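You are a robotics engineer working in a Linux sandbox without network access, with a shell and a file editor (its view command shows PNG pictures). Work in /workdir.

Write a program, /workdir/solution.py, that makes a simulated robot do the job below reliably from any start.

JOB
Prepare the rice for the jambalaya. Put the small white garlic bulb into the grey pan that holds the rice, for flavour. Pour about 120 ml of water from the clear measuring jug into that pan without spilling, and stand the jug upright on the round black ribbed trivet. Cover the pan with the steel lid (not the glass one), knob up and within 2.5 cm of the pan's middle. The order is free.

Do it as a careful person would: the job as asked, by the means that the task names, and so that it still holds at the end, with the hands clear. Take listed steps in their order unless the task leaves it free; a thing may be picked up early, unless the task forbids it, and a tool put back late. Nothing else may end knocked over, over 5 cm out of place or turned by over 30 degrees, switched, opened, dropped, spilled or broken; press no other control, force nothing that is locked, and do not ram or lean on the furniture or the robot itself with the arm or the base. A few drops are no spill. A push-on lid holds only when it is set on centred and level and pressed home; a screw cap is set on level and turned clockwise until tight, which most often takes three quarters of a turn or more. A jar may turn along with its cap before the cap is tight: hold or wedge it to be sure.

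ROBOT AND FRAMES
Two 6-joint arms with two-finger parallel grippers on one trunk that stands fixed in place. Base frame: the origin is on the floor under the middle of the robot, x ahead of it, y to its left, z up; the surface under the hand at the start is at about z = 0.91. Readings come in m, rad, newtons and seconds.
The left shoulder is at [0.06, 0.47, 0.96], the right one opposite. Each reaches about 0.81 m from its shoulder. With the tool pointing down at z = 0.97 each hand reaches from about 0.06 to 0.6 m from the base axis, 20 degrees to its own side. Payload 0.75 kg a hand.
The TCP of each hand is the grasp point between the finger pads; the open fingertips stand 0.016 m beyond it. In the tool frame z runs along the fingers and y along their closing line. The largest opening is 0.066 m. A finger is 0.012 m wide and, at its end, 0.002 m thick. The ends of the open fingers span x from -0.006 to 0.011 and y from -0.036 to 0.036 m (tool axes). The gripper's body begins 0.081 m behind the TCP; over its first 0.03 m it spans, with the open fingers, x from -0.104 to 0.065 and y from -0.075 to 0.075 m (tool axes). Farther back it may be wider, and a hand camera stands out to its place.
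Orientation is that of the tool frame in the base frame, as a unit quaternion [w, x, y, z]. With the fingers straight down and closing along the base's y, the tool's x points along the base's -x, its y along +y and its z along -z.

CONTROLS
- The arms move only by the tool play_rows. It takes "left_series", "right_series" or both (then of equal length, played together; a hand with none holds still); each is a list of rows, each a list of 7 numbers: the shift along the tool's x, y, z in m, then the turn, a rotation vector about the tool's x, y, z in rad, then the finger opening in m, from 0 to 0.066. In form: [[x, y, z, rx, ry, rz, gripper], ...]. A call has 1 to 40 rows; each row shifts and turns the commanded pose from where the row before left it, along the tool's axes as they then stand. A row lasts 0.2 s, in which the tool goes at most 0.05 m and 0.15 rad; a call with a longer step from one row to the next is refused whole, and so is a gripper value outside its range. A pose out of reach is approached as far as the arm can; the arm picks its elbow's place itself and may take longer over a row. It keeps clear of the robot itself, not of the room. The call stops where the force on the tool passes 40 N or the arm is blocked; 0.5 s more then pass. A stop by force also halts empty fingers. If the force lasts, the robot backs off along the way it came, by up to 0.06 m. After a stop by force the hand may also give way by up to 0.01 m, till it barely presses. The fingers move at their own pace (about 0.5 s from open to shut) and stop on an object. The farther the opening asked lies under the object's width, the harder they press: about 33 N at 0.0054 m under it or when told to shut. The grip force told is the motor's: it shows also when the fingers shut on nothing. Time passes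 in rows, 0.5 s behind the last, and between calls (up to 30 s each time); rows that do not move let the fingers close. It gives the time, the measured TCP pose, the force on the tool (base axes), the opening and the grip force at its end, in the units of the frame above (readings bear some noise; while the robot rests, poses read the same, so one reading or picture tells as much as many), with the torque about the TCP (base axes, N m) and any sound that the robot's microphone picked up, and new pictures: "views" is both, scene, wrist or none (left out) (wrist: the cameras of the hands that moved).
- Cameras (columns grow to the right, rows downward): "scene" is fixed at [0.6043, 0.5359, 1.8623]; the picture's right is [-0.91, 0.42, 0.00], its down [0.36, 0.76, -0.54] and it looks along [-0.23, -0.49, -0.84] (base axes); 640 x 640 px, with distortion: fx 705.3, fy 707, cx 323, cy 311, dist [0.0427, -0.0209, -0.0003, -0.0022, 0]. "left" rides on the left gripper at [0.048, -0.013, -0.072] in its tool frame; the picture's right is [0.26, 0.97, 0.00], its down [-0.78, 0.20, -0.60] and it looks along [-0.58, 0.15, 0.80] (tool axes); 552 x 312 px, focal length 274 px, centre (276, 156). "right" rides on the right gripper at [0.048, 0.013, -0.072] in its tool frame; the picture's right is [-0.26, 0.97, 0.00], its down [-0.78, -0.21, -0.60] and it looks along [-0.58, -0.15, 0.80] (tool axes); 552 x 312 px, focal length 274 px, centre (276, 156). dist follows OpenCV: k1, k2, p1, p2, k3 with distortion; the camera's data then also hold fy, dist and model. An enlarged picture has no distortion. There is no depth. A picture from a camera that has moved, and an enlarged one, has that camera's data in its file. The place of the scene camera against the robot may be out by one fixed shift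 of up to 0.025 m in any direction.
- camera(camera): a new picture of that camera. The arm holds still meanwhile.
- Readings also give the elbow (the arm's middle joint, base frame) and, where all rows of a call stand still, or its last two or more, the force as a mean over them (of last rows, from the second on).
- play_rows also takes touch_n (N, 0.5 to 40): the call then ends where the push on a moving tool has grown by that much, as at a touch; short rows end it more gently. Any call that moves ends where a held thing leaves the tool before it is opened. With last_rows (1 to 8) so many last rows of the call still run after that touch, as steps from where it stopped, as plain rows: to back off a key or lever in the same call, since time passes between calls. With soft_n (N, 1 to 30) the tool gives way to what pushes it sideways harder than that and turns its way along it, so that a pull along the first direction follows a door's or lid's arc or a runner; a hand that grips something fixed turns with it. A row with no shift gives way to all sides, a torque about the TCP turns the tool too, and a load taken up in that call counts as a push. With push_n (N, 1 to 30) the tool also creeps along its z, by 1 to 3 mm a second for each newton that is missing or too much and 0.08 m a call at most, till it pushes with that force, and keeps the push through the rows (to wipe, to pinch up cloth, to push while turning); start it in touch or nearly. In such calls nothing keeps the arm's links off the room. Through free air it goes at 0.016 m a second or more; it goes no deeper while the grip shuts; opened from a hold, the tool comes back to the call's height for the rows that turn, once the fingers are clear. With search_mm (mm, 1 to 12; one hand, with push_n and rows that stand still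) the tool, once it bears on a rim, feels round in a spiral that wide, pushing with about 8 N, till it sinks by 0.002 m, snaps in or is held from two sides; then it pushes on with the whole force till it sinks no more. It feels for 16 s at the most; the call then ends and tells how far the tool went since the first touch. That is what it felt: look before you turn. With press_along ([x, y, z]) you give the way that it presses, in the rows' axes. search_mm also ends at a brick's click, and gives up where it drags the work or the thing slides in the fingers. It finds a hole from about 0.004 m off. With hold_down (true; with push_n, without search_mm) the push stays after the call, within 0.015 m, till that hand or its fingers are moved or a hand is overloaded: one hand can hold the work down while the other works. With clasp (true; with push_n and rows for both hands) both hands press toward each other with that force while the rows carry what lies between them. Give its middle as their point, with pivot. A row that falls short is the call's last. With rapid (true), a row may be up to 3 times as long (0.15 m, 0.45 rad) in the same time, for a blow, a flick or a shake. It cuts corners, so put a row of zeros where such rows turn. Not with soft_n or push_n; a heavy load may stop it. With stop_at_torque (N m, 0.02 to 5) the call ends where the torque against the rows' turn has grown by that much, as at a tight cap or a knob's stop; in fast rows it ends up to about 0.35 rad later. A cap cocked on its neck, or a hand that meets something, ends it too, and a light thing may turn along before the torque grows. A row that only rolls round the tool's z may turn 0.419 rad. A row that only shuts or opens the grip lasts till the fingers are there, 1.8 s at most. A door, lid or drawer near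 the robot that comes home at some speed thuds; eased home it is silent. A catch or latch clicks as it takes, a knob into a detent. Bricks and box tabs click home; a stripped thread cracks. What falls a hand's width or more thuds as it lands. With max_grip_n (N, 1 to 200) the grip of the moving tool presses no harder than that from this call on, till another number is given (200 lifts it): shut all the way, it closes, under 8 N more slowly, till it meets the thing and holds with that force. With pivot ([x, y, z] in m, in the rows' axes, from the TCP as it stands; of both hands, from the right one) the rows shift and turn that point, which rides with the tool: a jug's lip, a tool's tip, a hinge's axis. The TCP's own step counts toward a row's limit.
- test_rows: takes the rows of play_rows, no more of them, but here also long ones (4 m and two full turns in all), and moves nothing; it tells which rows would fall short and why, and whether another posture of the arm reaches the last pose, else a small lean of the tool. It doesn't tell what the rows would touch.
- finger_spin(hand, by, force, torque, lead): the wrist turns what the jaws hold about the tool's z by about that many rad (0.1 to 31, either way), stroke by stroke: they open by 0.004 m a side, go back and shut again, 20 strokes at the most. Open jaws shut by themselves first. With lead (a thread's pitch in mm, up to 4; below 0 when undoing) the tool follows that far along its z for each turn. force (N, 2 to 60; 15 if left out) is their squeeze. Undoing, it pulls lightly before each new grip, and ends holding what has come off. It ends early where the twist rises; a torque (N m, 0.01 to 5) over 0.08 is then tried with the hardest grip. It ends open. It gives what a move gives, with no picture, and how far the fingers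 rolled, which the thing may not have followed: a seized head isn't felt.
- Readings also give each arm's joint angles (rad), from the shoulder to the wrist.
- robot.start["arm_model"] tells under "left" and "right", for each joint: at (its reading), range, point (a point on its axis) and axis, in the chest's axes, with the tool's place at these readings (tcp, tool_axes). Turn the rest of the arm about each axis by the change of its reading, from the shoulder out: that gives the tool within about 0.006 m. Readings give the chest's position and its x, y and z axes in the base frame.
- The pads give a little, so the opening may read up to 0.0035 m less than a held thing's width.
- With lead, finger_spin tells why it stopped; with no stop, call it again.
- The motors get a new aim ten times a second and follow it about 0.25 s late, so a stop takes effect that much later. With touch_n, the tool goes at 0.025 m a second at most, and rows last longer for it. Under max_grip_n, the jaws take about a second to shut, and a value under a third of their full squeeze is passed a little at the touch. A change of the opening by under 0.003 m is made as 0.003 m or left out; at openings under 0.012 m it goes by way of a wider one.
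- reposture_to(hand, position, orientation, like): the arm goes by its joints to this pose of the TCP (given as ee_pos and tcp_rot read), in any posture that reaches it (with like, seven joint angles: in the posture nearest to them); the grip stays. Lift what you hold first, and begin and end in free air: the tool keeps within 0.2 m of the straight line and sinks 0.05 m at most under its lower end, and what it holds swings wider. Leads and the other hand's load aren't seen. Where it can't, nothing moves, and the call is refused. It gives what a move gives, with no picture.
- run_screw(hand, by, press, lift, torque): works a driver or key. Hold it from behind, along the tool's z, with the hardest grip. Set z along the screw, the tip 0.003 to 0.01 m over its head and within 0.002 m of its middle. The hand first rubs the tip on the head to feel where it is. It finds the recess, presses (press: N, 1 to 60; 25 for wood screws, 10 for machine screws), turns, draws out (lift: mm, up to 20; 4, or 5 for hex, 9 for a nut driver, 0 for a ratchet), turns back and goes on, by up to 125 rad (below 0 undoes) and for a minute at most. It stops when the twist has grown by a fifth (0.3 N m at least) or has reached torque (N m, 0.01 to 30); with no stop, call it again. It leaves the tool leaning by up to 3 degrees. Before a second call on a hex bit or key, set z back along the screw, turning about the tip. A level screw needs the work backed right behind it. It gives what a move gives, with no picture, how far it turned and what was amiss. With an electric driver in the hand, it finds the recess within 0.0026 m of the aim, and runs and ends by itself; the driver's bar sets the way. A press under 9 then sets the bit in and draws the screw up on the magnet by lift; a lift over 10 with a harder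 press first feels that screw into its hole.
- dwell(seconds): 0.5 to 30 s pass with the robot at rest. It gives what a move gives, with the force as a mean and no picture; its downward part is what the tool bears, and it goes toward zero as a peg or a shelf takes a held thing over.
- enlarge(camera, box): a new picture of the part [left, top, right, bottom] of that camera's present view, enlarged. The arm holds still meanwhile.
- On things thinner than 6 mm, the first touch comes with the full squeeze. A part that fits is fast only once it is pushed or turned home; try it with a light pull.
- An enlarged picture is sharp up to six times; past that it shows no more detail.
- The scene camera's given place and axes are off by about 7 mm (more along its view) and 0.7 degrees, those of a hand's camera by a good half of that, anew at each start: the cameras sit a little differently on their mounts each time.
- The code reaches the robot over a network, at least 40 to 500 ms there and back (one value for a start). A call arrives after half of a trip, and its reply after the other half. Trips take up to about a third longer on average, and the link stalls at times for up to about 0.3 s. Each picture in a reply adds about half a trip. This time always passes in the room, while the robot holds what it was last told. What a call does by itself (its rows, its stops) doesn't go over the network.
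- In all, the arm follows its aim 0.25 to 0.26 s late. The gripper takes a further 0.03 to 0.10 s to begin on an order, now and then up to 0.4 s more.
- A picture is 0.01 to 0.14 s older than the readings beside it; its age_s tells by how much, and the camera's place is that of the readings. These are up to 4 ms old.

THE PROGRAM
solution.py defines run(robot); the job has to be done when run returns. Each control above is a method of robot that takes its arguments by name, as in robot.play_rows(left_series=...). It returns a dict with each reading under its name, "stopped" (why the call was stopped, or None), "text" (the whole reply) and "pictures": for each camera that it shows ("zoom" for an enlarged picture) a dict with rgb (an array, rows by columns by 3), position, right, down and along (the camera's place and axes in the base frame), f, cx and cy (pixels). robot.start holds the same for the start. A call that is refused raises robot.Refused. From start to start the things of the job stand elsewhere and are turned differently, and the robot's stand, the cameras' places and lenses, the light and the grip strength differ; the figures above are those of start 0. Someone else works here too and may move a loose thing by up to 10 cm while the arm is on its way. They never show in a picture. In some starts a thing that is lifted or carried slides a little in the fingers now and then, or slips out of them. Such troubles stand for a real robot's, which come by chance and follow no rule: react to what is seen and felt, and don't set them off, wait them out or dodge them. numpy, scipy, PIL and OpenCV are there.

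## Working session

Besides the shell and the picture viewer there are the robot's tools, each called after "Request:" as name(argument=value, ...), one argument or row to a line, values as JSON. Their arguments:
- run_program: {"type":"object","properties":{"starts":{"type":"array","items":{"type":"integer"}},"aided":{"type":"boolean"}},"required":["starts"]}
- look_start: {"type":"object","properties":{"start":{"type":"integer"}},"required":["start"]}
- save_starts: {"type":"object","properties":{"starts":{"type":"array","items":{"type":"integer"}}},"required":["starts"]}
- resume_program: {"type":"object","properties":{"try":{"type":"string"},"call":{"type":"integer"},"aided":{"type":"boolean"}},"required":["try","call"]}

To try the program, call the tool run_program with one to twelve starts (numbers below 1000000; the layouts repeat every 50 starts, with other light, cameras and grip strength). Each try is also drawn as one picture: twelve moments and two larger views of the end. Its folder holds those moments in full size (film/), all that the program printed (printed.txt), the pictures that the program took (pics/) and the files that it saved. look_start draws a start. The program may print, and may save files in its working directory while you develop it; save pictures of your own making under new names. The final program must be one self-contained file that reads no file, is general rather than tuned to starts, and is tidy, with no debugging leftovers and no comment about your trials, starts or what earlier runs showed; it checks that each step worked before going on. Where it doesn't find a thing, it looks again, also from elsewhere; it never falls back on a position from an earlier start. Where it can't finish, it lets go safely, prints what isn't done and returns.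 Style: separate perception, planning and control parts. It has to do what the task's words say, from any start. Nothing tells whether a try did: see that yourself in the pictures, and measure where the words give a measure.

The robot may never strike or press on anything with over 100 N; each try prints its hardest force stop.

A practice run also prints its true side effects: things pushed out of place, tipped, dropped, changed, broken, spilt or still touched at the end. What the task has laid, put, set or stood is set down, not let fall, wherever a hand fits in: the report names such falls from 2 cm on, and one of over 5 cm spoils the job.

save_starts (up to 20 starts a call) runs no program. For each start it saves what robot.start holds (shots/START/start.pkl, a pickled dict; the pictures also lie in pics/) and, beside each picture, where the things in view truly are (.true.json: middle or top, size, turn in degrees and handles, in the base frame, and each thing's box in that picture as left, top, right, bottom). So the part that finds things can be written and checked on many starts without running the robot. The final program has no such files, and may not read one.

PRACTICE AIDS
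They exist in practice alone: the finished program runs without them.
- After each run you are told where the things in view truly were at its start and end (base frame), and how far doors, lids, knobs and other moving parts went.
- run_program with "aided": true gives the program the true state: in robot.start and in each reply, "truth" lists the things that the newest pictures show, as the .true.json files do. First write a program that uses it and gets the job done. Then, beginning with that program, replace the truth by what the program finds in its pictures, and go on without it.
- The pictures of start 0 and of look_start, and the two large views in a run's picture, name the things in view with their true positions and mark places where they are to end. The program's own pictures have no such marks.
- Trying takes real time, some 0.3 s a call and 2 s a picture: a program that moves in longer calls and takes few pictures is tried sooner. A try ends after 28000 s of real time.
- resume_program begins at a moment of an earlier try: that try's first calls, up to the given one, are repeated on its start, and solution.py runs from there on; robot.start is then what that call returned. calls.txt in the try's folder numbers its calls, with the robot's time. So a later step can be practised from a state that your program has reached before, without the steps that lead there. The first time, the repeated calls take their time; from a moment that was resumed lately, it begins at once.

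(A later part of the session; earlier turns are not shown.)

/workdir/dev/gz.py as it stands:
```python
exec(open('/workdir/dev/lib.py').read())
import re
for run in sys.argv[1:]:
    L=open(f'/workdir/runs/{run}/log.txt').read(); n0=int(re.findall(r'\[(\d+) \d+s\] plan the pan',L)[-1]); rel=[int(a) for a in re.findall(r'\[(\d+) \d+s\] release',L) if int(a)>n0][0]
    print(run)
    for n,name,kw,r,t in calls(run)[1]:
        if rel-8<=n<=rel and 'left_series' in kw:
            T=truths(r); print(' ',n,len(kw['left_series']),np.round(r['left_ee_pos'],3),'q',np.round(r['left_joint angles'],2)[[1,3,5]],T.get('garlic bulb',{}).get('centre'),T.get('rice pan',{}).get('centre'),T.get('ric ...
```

Request:
run_program(
  starts=[122,127,112,144,133,132,129,126],
  aided=true,
)

```text
start 122: the program ran to its end; ended at 128 s after 55 calls; force stops 1, the hardest at 40 N; side effects: garlic bulb was let fall 4 cm into its place; picture: runs/022_start122/film.png
truly, at the start (base frame, m): garlic bulb middle [0.352, 0.228, 0.936], turned -134.0 degrees; rice pan middle [0.515, -0.048, 0.962], turned -94.0 degrees; measuring jug middle [0.362, -0.297, 0.982], turned -177.0 degrees; trivet top [0.59, -0.29, 0.928], turned 90.0 degrees; steel lid middle [0.625, 0.281, 0.937], turned -100.0 degrees; rice pan rim top [0.515, -0.048, 1.014], turned -94.0 degrees; lid middle [0.44, -0.58, 1.004], turned 90.0 degrees; oregano jar middle [0.44, -0.58, 0.96], turned 90.0 degrees; paprika jar middle [0.41, -0.65, 0.96], turned 90.0 degrees; salt shaker middle [0.43, -0.72, 0.954], turned 90.0 degrees; pepper mill middle [0.38, -0.8, 1.0], turned 90.0 degrees; trivet middle [0.59, -0.29, 0.919], turned 90.0 degrees; onion middle [0.4, 0.84, 0.949], turned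 90.0 degrees
truly, at the end (base frame, m): garlic bulb middle [0.515, -0.05, 0.943], turned -141.0 degrees; rice pan middle [0.51, -0.043, 0.962], turned -93.0 degrees; measuring jug middle [0.362, -0.297, 0.982], turned -177.0 degrees; trivet top [0.59, -0.29, 0.928], turned 90.0 degrees; steel lid middle [0.625, 0.281, 0.937], turned -100.0 degrees; rice pan rim top [0.51, -0.043, 1.014], turned -93.0 degrees; lid middle [0.41, -0.65, 1.004], turned 90.0 degrees; lid middle [0.44, -0.58, 1.004], turned 90.0 degrees; paprika jar middle [0.41, -0.65, 0.96], turned 90.0 degrees; oregano jar middle [0.44, -0.58, 0.96], turned 90.0 degrees; pepper mill middle [0.38, -0.8, 1.0], turned 90.0 degrees; salt shaker middle [0.43, -0.72, 0.954], turned 90.0 degrees; onion middle [0.4, 0.84, 0.949], turned 90.0 degrees; hot sauce bottle middle [0.4, -0.9, 1.001], turned 90.0 degrees
garlic done

start 127: the program ran to its end; ended at 164 s after 60 calls; force stops 0; side effects: none; picture: runs/022_start127/film.png
truly, at the start (base frame, m): garlic bulb middle [0.473, 0.257, 0.936], turned 131.0 degrees; rice pan middle [0.599, 0.013, 0.962], turned -170.0 degrees; measuring jug middle [0.496, -0.243, 0.982], turned 71.0 degrees; trivet top [0.69, -0.24, 0.928], turned 90.0 degrees; steel lid middle [0.66, 0.27, 0.937], turned 76.0 degrees; rice pan rim top [0.599, 0.013, 1.014], turned -170.0 degrees; lid middle [0.51, -0.6, 1.004], turned 90.0 degrees; lid middle [0.54, -0.53, 1.004], turned 90.0 degrees; paprika jar middle [0.51, -0.6, 0.96], turned 90.0 degrees; oregano jar middle [0.54, -0.53, 0.96], turned 90.0 degrees; salt shaker middle [0.53, -0.67, 0.954], turned 90.0 degrees; pepper mill middle [0.48, -0.75, 1.0], turned 90.0 degrees; lid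 middle [0.5, -0.85, 1.087], turned 90.0 degrees
truly, at the end (base frame, m): garlic bulb middle [0.61, 0.025, 0.937], turned 114.0 degrees; rice pan middle [0.599, 0.013, 0.962], turned -171.0 degrees; measuring jug middle [0.496, -0.243, 0.982], turned 71.0 degrees; trivet top [0.69, -0.24, 0.928], turned 90.0 degrees; steel lid middle [0.66, 0.27, 0.937], turned 76.0 degrees; rice pan rim top [0.599, 0.013, 1.014], turned -171.0 degrees; lid middle [0.51, -0.6, 1.004], turned 90.0 degrees; lid middle [0.54, -0.53, 1.004], turned 90.0 degrees; pepper mill middle [0.48, -0.75, 1.0], turned 90.0 degrees; paprika jar middle [0.51, -0.6, 0.96], turned 90.0 degrees; oregano jar middle [0.54, -0.53, 0.96], turned 90.0 degrees; salt shaker middle [0.53, -0.67, 0.954], turned 90.0 degrees; hot sauce bottle middle [0.5, -0.85, 1.001], turned 90.0 degrees
garlic done

start 112: the program ran to its end; ended at 154 s after 59 calls; force stops 0; side effects: none; picture: runs/022_start112/film.png
truly, at the start (base frame, m): garlic bulb middle [0.399, 0.069, 0.936], turned -155.0 degrees; rice pan middle [0.554, -0.031, 0.962], turned -1.0 degrees; measuring jug middle [0.412, -0.249, 0.982], turned -129.0 degrees; trivet top [0.631, -0.267, 0.928], turned 87.0 degrees; steel lid middle [0.715, 0.279, 0.937], turned -33.0 degrees; rice pan rim top [0.554, -0.031, 1.014], turned -1.0 degrees; lid middle [0.49, -0.58, 1.004], turned 90.0 degrees; lid middle [0.46, -0.65, 1.004], turned 90.0 degrees; oregano jar middle [0.49, -0.58, 0.96], turned 90.0 degrees; pepper mill middle [0.43, -0.8, 1.0], turned 90.0 degrees
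truly, at the end (base frame, m): garlic bulb middle [0.582, -0.068, 0.942], turned 27.0 degrees; rice pan middle [0.553, -0.03, 0.962], turned -2.0 degrees; measuring jug middle [0.412, -0.249, 0.982], turned -129.0 degrees; trivet top [0.631, -0.267, 0.928], turned 87.0 degrees; steel lid middle [0.715, 0.279, 0.937], turned -33.0 degrees; rice pan rim top [0.553, -0.03, 1.014], turned -2.0 degrees; lid middle [0.46, -0.65, 1.004], turned 90.0 degrees; lid middle [0.49, -0.58, 1.004], turned 90.0 degrees; paprika jar middle [0.46, -0.65, 0.96], turned 90.0 degrees; oregano jar middle [0.49, -0.58, 0.96], turned 90.0 degrees; pepper mill middle [0.43, -0.8, 1.0], turned 90.0 degrees; salt shaker middle [0.48, -0.72, 0.954], turned 90.0 degrees; lid middle [0.45, -0.9, 1.087], turned 90.0 degrees; onion middle [0.45, 0.84, 0.949], turned 90.0 degrees
garlic done

start 144: the program ran to its end; ended at 140 s after 54 calls; force stops 0; side effects: garlic bulb was let fall 3 cm into its place; picture: runs/022_start144/film.png
truly, at the start (base frame, m): garlic bulb middle [0.343, 0.249, 0.936], turned -157.0 degrees; rice pan middle [0.552, -0.005, 0.962], turned -11.0 degrees; measuring jug middle [0.371, -0.275, 0.982], turned -130.0 degrees; trivet top [0.59, -0.24, 0.928], turned 90.0 degrees; steel lid middle [0.528, 0.315, 0.937], turned 156.0 degrees; rice pan rim top [0.552, -0.005, 1.014], turned -11.0 degrees; lid middle [0.44, -0.53, 1.004], turned 90.0 degrees; lid middle [0.41, -0.6, 1.004], turned 90.0 degrees; oregano jar middle [0.44, -0.53, 0.96], turned 90.0 degrees; paprika jar middle [0.41, -0.6, 0.96], turned 90.0 degrees; salt shaker middle [0.43, -0.67, 0.954], turned 90.0 degrees; pepper mill middle [0.38, -0.75, 1.0], turned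 90.0 degrees; hot sauce bottle middle [0.4, -0.85, 1.001], turned 90.0 degrees; trivet middle [0.59, -0.24, 0.919], turned 90.0 degrees
truly, at the end (base frame, m): garlic bulb middle [0.592, -0.024, 0.943], turned 26.0 degrees; rice pan middle [0.552, -0.006, 0.962], turned -12.0 degrees; measuring jug middle [0.371, -0.275, 0.982], turned -130.0 degrees; trivet top [0.59, -0.24, 0.928], turned 90.0 degrees; steel lid middle [0.528, 0.315, 0.937], turned 156.0 degrees; rice pan rim top [0.552, -0.006, 1.014], turned -12.0 degrees; lid middle [0.41, -0.6, 1.004], turned 90.0 degrees; lid middle [0.44, -0.53, 1.004], turned 90.0 degrees; paprika jar middle [0.41, -0.6, 0.96], turned 90.0 degrees; pepper mill middle [0.38, -0.75, 1.0], turned 90.0 degrees; oregano jar middle [0.44, -0.53, 0.96], turned 90.0 degrees; salt shaker middle [0.43, -0.67, 0.954], turned 90.0 degrees; lid middle [0.4, -0.85, 1.087], turned 90.0 degrees; hot sauce bottle middle [0.4, -0.85, 1.001], turned 90.0 degrees
garlic done

start 133: the program ran to its end; ended at 109 s after 52 calls; force stops 0; side effects: none; picture: runs/022_start133/film.png
truly, at the start (base frame, m): garlic bulb middle [0.432, 0.201, 0.936], turned -161.0 degrees; rice pan middle [0.4, -0.028, 0.962], turned 87.0 degrees; measuring jug middle [0.392, -0.275, 0.982], turned -70.0 degrees; trivet top [0.59, -0.24, 0.928], turned 90.0 degrees; steel lid middle [0.606, 0.242, 0.937], turned 102.0 degrees; rice pan rim top [0.4, -0.028, 1.014], turned 87.0 degrees; lid middle [0.44, -0.53, 1.004], turned 90.0 degrees; lid middle [0.41, -0.6, 1.004], turned 90.0 degrees; oregano jar middle [0.44, -0.53, 0.96], turned 90.0 degrees; paprika jar middle [0.41, -0.6, 0.96], turned 90.0 degrees; pepper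 mill middle [0.38, -0.75, 1.0], turned 90.0 degrees; hot sauce bottle middle [0.4, -0.85, 1.001], turned 90.0 degrees; trivet middle [0.59, -0.24, 0.919], turned 90.0 degrees
truly, at the end (base frame, m): garlic bulb middle [0.391, -0.028, 0.943], turned -18.0 degrees; rice pan middle [0.392, -0.022, 0.962], turned 90.0 degrees; measuring jug middle [0.392, -0.275, 0.982], turned -70.0 degrees; trivet top [0.59, -0.24, 0.928], turned 90.0 degrees; steel lid middle [0.606, 0.242, 0.937], turned 102.0 degrees; rice pan rim top [0.392, -0.022, 1.014], turned 90.0 degrees; lid middle [0.41, -0.6, 1.004], turned 90.0 degrees; lid middle [0.44, -0.53, 1.004], turned 90.0 degrees; paprika jar middle [0.41, -0.6, 0.96], turned 90.0 degrees; pepper mill middle [0.38, -0.75, 1.0], turned 90.0 degrees; oregano jar middle [0.44, -0.53, 0.96], turned 90.0 degrees; salt shaker middle [0.43, -0.67, 0.954], turned 90.0 degrees; lid middle [0.4, -0.85, 1.087], turned 90.0 degrees; hot sauce bottle middle [0.4, -0.85, 1.001], turned 90.0 degrees; onion middle [0.4, 0.89, 0.949], turned 90.0 degrees
garlic done

start 132: the program ran to its end; ended at 83 s after 45 calls; force stops 0; side effects: none; picture: runs/022_start132/film.png
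truly, at the start (base frame, m): garlic bulb middle [0.37, 0.238, 0.936], turned -131.0 degrees; rice pan middle [0.402, 0.026, 0.962], turned -5.0 degrees; measuring jug middle [0.357, -0.167, 0.982], turned -8.0 degrees; trivet top [0.579, -0.273, 0.928], turned -3.0 degrees; steel lid middle [0.654, 0.348, 0.937], turned 158.0 degrees; rice pan rim top [0.402, 0.026, 1.014], turned -5.0 degrees; lid middle [0.44, -0.53, 1.004], turned 90.0 degrees; lid middle [0.41, -0.6, 1.004], turned 90.0 degrees; oregano jar middle [0.44, -0.53, 0.96], turned 90.0 degrees; paprika jar middle [0.41, -0.6, 0.96], turned 90.0 degrees; salt shaker middle [0.43, -0.67, 0.954], turned 90.0 degrees; pepper mill middle [0.38, -0.75, 1.0], turned 90.0 degrees; trivet middle [0.579, -0.273, 0.919], turned -3.0 degrees; hot sauce bottle middle [0.4, -0.85, 1.001], turned 90.0 degrees
truly, at the end (base frame, m): garlic bulb middle [0.424, 0.007, 0.943], turned -147.0 degrees; rice pan middle [0.402, 0.026, 0.962], turned -5.0 degrees; measuring jug middle [0.357, -0.167, 0.982], turned -8.0 degrees; trivet top [0.579, -0.273, 0.928], turned -3.0 degrees; steel lid middle [0.654, 0.348, 0.937], turned 158.0 degrees; rice pan rim top [0.402, 0.026, 1.014], turned -5.0 degrees; lid middle [0.41, -0.6, 1.004], turned 90.0 degrees; lid middle [0.44, -0.53, 1.004], turned 90.0 degrees; paprika jar middle [0.41, -0.6, 0.96], turned 90.0 degrees; pepper mill middle [0.38, -0.75, 1.0], turned 90.0 degrees; oregano jar middle [0.44, -0.53, 0.96], turned 90.0 degrees; salt shaker middle [0.43, -0.67, 0.954], turned 90.0 degrees; lid middle [0.4, -0.85, 1.087], turned 90.0 degrees; onion middle [0.4, 0.89, 0.949], turned 90.0 degrees
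garlic done

start 129: the program ran to its end; ended at 122 s after 53 calls; force stops 0; side effects: none; picture: runs/022_start129/film.png
truly, at the start (base frame, m): garlic bulb middle [0.35, 0.091, 0.936], turned -167.0 degrees; rice pan middle [0.502, 0.02, 0.962], turned -4.0 degrees; measuring jug middle [0.356, -0.19, 0.982], turned 163.0 degrees; trivet top [0.59, -0.24, 0.928], turned 90.0 degrees; steel lid middle [0.595, 0.297, 0.937], turned -63.0 degrees; rice pan rim top [0.502, 0.02, 1.014], turned -4.0 degrees; lid middle [0.44, -0.53, 1.004], turned 90.0 degrees; lid middle [0.41, -0.6, 1.004], turned 90.0 degrees; oregano jar middle [0.44, -0.53, 0.96], turned 90.0 degrees; paprika jar middle [0.41, -0.6, 0.96], turned 90.0 degrees; salt shaker middle [0.43, -0.67, 0.954], turned 90.0 degrees; pepper mill middle [0.38, -0.75, 1.0], turned 90.0 degrees; lid middle [0.4, -0.85, 1.087], turned 90.0 degrees; hot sauce bottle middle [0.4, -0.85, 1.001], turned 90.0 degrees; trivet middle [0.59, -0.24, 0.919], turned 90.0 degrees
truly, at the end (base frame, m): garlic bulb middle [0.482, 0.036, 0.942], turned -154.0 degrees; rice pan middle [0.497, 0.021, 0.962], turned -4.0 degrees; measuring jug middle [0.356, -0.19, 0.982], turned 163.0 degrees; trivet top [0.59, -0.24, 0.928], turned 90.0 degrees; steel lid middle [0.595, 0.297, 0.937], turned -63.0 degrees; rice pan rim top [0.497, 0.021, 1.014], turned -4.0 degrees; lid middle [0.41, -0.6, 1.004], turned 90.0 degrees; lid middle [0.44, -0.53, 1.004], turned 90.0 degrees; paprika jar middle [0.41, -0.6, 0.96], turned 90.0 degrees; pepper mill middle [0.38, -0.75, 1.0], turned 90.0 degrees; oregano jar middle [0.44, -0.53, 0.96], turned 90.0 degrees; salt shaker middle [0.43, -0.67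, 0.954], turned 90.0 degrees; lid middle [0.4, -0.85, 1.087], turned 90.0 degrees; hot sauce bottle middle [0.4, -0.85, 1.001], turned 90.0 degrees
garlic done

start 126: the program ran to its end; ended at 142 s after 53 calls; force stops 0; side effects: none; picture: runs/022_start126/film.png
truly, at the start (base frame, m): garlic bulb middle [0.365, 0.214, 0.936], turned 26.0 degrees; rice pan middle [0.437, -0.101, 0.962], turned -13.0 degrees; measuring jug middle [0.37, -0.36, 0.982], turned -137.0 degrees; trivet top [0.59, -0.34, 0.928], turned 90.0 degrees; steel lid middle [0.704, 0.093, 0.937], turned 180.0 degrees; rice pan rim top [0.437, -0.101, 1.014], turned -13.0 degrees; lid middle [0.44, -0.63, 1.004], turned 90.0 degrees; oregano jar middle [0.44, -0.63, 0.96], turned 90.0 degrees; paprika jar middle [0.41, -0.7, 0.96], turned 90.0 degrees; salt shaker middle [0.43, -0.77, 0.954], turned 90.0 degrees; trivet middle [0.59, -0.34, 0.919], turned 90.0 degrees; onion middle [0.4, 0.79, 0.949], turned 90.0 degrees; pepper mill middle [0.38, -0.85, 1.0], turned 90.0 degrees
truly, at the end (base frame, m): garlic bulb middle [0.455, -0.126, 0.943], turned 170.0 degrees; rice pan middle [0.44, -0.093, 0.962], turned -17.0 degrees; measuring jug middle [0.37, -0.36, 0.982], turned -137.0 degrees; trivet top [0.59, -0.34, 0.928], turned 90.0 degrees; steel lid middle [0.704, 0.093, 0.937], turned 180.0 degrees; rice pan rim top [0.44, -0.093, 1.014], turned -17.0 degrees; lid middle [0.44, -0.63, 1.004], turned 90.0 degrees; lid middle [0.41, -0.7, 1.004], turned 90.0 degrees; oregano jar middle [0.44, -0.63, 0.96], turned 90.0 degrees; paprika jar middle [0.41, -0.7, 0.96], turned 90.0 degrees; onion middle [0.4, 0.79, 0.949], turned 90.0 degrees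; salt shaker middle [0.43, -0.77, 0.954], turned 90.0 degrees; pepper mill middle [0.38, -0.85, 1.0], turned 90.0 degrees
garlic done
```

```bash
cd /workdir; python3 dev/gfall.py 022 | sort -k3 -n; python3 dev/gz.py 022_start122 022_start144 022_start133 022_start126 | cut -c1-190; sed -n '/plan the pan/,/release/p' runs/022_start122/log.txt | cut -c1-170
```

```text
022_start132  d 0.560 roll   0 lean 17 planz 0.945 readz 0.949 gz 0.946 rest 0.943 fall   3 plan(out,side)  18  -0 g  25   7 panmove   0   0 stops 0 reg 
022_start133  d 0.600 roll 180 lean 19 planz 0.947 readz 0.956 gz 0.948 rest 0.943 fall   5 plan(out,side) -10   3 g -15   4 panmove  -3  -1 stops 0 reg sup 0.72/0.43 tcp [3, 0, 2] turn
022_start129  d 0.631 roll   0 lean 14 planz 0.955 readz 0.961 gz 0.954 rest 0.942 fall  12 plan(out,side) -21   1 g -16  -1 panmove   0   0 stops 0 reg 
022_start126  d 0.682 roll 180 lean 37 planz 0.964 readz 0.967 gz 0.965 rest 0.943 fall  22 plan(out,side)   5  -1 g   9   2 panmove  -2   4 stops 0 reg sup 0.79/0.39 tcp [-3, -2, 2] tu
022_start144  d 0.685 roll 180 lean 42 planz 0.973 readz 0.967 gz 0.969 rest 0.943 fall  26 plan(out,side)  12   4 g  12   6 panmove   1  -0 stops 0 reg sup 0.80/0.43 tcp [-1, -5, 4] tu
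022_start122  d 0.688 roll   0 lean 32 planz 0.975 readz 0.987 gz 0.981 rest 0.943 fall  38 plan(out,side) -13   1 g  -6   0 panmove  -1  -2 stops 1 reg 
022_start112  d 0.701 roll 180 lean 45 planz 0.975 readz 0.978 gz 0.968 rest 0.942 fall  26 plan(out,side)  13  -3 g  15  -2 panmove  -2  -1 stops 0 reg sup 0.72/0.53 tcp [-5, -4, 2] tu
022_start127  d 0.707 roll 180 lean 51 planz 0.982 readz 0.974 gz 0.974 rest 0.937 fall  37 plan(out,side)  13  -2 g  19  -1 panmove   0   0 stops 0 reg sup 0.61/0.41 tcp [-2, 1, -1] tu
022_start122
  37 14 [ 0.502 -0.044  1.085] q [0.74 0.55 1.05] [0.507, -0.045, 1.079] [0.515, -0.048, 0.962] 0 [8.0, -10.7, 8.7] [0.3, 0.25, -0.05]
  39 6 [ 0.502 -0.043  1.053] q [0.78 0.56 1.08] [0.506, -0.043, 1.047] [0.515, -0.048, 0.962] 0 [-10.3, 11.0, -2.5] [-0.26, -0.25, 0.03]
  41 11 [ 0.503 -0.043  0.995] q [0.85 0.57 1.1 ] [0.506, -0.043, 0.989] [0.515, -0.048, 0.962] 0 [-22.3, 25.9, -5.3] [-0.26, 0.1, 0.03]
  42 10 [ 0.505 -0.044  0.987] q [0.87 0.56 1.1 ] [0.509, -0.043, 0.981] [0.513, -0.048, 0.964] 1 [-1.9, 3.2, 9.4] [0.32, 0.49, 0.04]
  44 1 [ 0.506 -0.043  0.988] q [0.87 0.55 1.1 ] [0.516, -0.052, 0.947] [0.511, -0.045, 0.965] 3 [3.3, -3.6, 2.9] [0.35, 0.09, 0.01]
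  45 2 [ 0.506 -0.043  0.988] q [0.87 0.55 1.1 ] [0.516, -0.052, 0.947] [0.511, -0.045, 0.965] 3 [3.6, -3.0, 2.0] [0.37, 0.21, -0.02]
022_start144
  39 7 [ 0.567 -0.007  1.042] q [0.86 0.5  1.03] [0.562, -0.01, 1.044] [0.552, -0.005, 0.962] 0 [-20.6, 22.3, -8.2] [-0.21, -0.31, -0.08]
  41 11 [ 0.568 -0.006  0.988] q [0.92 0.52 1.04] [0.563, -0.009, 0.99] [0.552, -0.005, 0.962] 0 [-0.3, -1.2, 3.0] [0.06, -0.09, 0.05]
  42 13 [ 0.567 -0.004  0.966] q [0.94 0.53 1.04] [0.563, -0.007, 0.968] [0.552, -0.005, 0.962] 0 [-8.8, 8.5, 2.5] [0.09, 0.27, 0.04]
  43 9 [ 0.57  -0.006  0.967] q [0.94 0.53 1.02] [0.566, -0.01, 0.969] [0.553, -0.006, 0.962] 0 [5.1, -5.2, 10.5] [0.71, 0.39, 0.19]
  45 1 [ 0.57  -0.007  0.966] q [0.94 0.53 1.02] [0.593, -0.025, 0.943] [0.553, -0.007, 0.962] 0 [11.7, -13.4, 14.2] [0.88, 0.53, 0.35]
  46 2 [ 0.57  -0.007  0.966] q [0.94 0.53 1.02] [0.593, -0.025, 0.943] [0.553, -0.007, 0.962] 0 [11.1, -12.2, 13.1] [0.93, 0.62, 0.33]
022_start133
  37 6 [ 0.394 -0.01   1.038] q [0.47 1.06 1.11] [0.392, -0.012, 1.03] [0.4, -0.028, 0.962] 0 [-1.7, 3.2, 1.6] [-0.3, -0.11, 0.03]
  38 4 [ 0.393 -0.01   1.043] q [0.46 1.07 1.11] [0.391, -0.012, 1.035] [0.4, -0.028, 0.962] 0 [14.8, -20.4, 4.3] [0.27, 0.05, -0.04]
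  40 13 [ 0.394 -0.008  0.962] q [0.59 1.07 1.13] [0.392, -0.009, 0.955] [0.397, -0.026, 0.962] 0 [-6.1, 9.5, -0.8] [-0.31, -0.08, 0.01]
  41 9 [ 0.394 -0.01   0.956] q [0.6  1.07 1.12] [0.392, -0.011, 0.948] [0.397, -0.026, 0.962] 0 [-8.5, 13.6, 9.7] [0.1, 1.05, -0.36]
  43 1 [ 0.394 -0.011  0.954] q [0.61 1.07 1.12] [0.395, -0.031, 0.947] [0.395, -0.025, 0.965] 3 [-10.8, 16.8, 6.8] [0.12, 0.91, -0.16]
  44 2 [ 0.394 -0.011  0.954] q [0.61 1.07 1.12] [0.395, -0.031, 0.947] [0.395, -0.025, 0.965] 3 [-9.8, 14.8, 7.2] [0.04, 0.89, -0.14]
022_start126
  37 23 [ 0.442 -0.106  1.079] q [0.78 0.54 1.  ] [0.445, -0.104, 1.078] [0.437, -0.101, 0.962] 0 [-18.2, 20.9, -8.5] [0.34, 0.04, -0.07]
  39 6 [ 0.44  -0.105  1.048] q [0.82 0.54 1.03] [0.443, -0.103, 1.047] [0.437, -0.101, 0.962] 0 [-13.4, 17.5, -6.4] [-0.23, -0.08, 0.03]
  41 12 [ 0.441 -0.105  0.981] q [0.91 0.54 1.06] [0.443, -0.103, 0.98] [0.437, -0.101, 0.962] 0 [2.4, -4.1, 5.9] [0.26, 0.27, -0.09]
  42 10 [ 0.444 -0.106  0.967] q [0.95 0.5  1.08] [0.446, -0.103, 0.965] [0.439, -0.097, 0.964] 1 [11.3, -12.1, 14.3] [0.81, -0.28, 0.13]
  44 1 [ 0.443 -0.106  0.97 ] q [0.95 0.49 1.09] [0.455, -0.127, 0.943] [0.44, -0.093, 0.962] 0 [-15.1, 18.9, -4.2] [-0.24, -0.15, 0.07]
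  45 2 [ 0.443 -0.106  0.97 ] q [0.95 0.49 1.09] [0.455, -0.127, 0.943] [0.44, -0.093, 0.962] 0 [1.2, -1.8, 2.3] [0.14, 0.02, -0.06]
[32 55s] plan the pan 8.69 [ 0.5308 -0.0386  0.9751] heading -49 lean 32
[37 87s] settle left left [1, 1, 0] 0.1deg q2 [-50, -12] offset [27, 5, -2] twist [-0.4  1.3  0.6]
[38 87s] drift pan sup 0.95/0.82/0.80 shift [0, 0, 0] turn [ 0. -0.  0.] tilt 0.0 true [24, 0, 0] t0
[39 89s] settle left left [2, -1, 0] 0.6deg q2 [-50, -9] offset [27, 5, -2] twist [-0.4  1.3  0.6]
[40 89s] drift pan sup 0.94/0.81/0.80 shift [0, 0, 0] turn [-0.1 -0.1  0. ] tilt 0.1 true [24, -1, 0] t0
[42 95s] sink left [-1, 0, -10] truth [0.509, -0.043, 0.981]
[43 95s] drift pan sup 0.93/0.81/0.67 shift [-2, 0, 2] turn [-0.8 -0.8 -0. ] tilt 1.1 true [25, -1, 4] t1
[45 98s] release width 0.0636 tool [ 0.5341 -0.0442  0.9858]
```

```bash
cd /workdir; ls; wc -l src/*; cat build.sh
```

```text
build.sh
dev
pics
runs
shots
solution.py
src
start0
tab.py
tab2.py
   108 src/p0_head.py
   208 src/p1_engine.py
   199 src/p2_shapes.py
   294 src/p3_find.py
   187 src/p4_world.py
   528 src/p5_plan.py
   288 src/p6_arm.py
   414 src/p7_job.py
  2226 total
#!/bin/sh
# build.sh            -> final solution.py ; build.sh dev [extra files] -> with logging wrapper
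cd /workdir
if [ "$1" = dev ]; then shift; cat src/p*.py dev/wrap.py "$@" > solution.py; else cat src/p*.py > solution.py; fi
python3 -c "import ast;ast.parse(open('/workdir/solution.py').read())"
```

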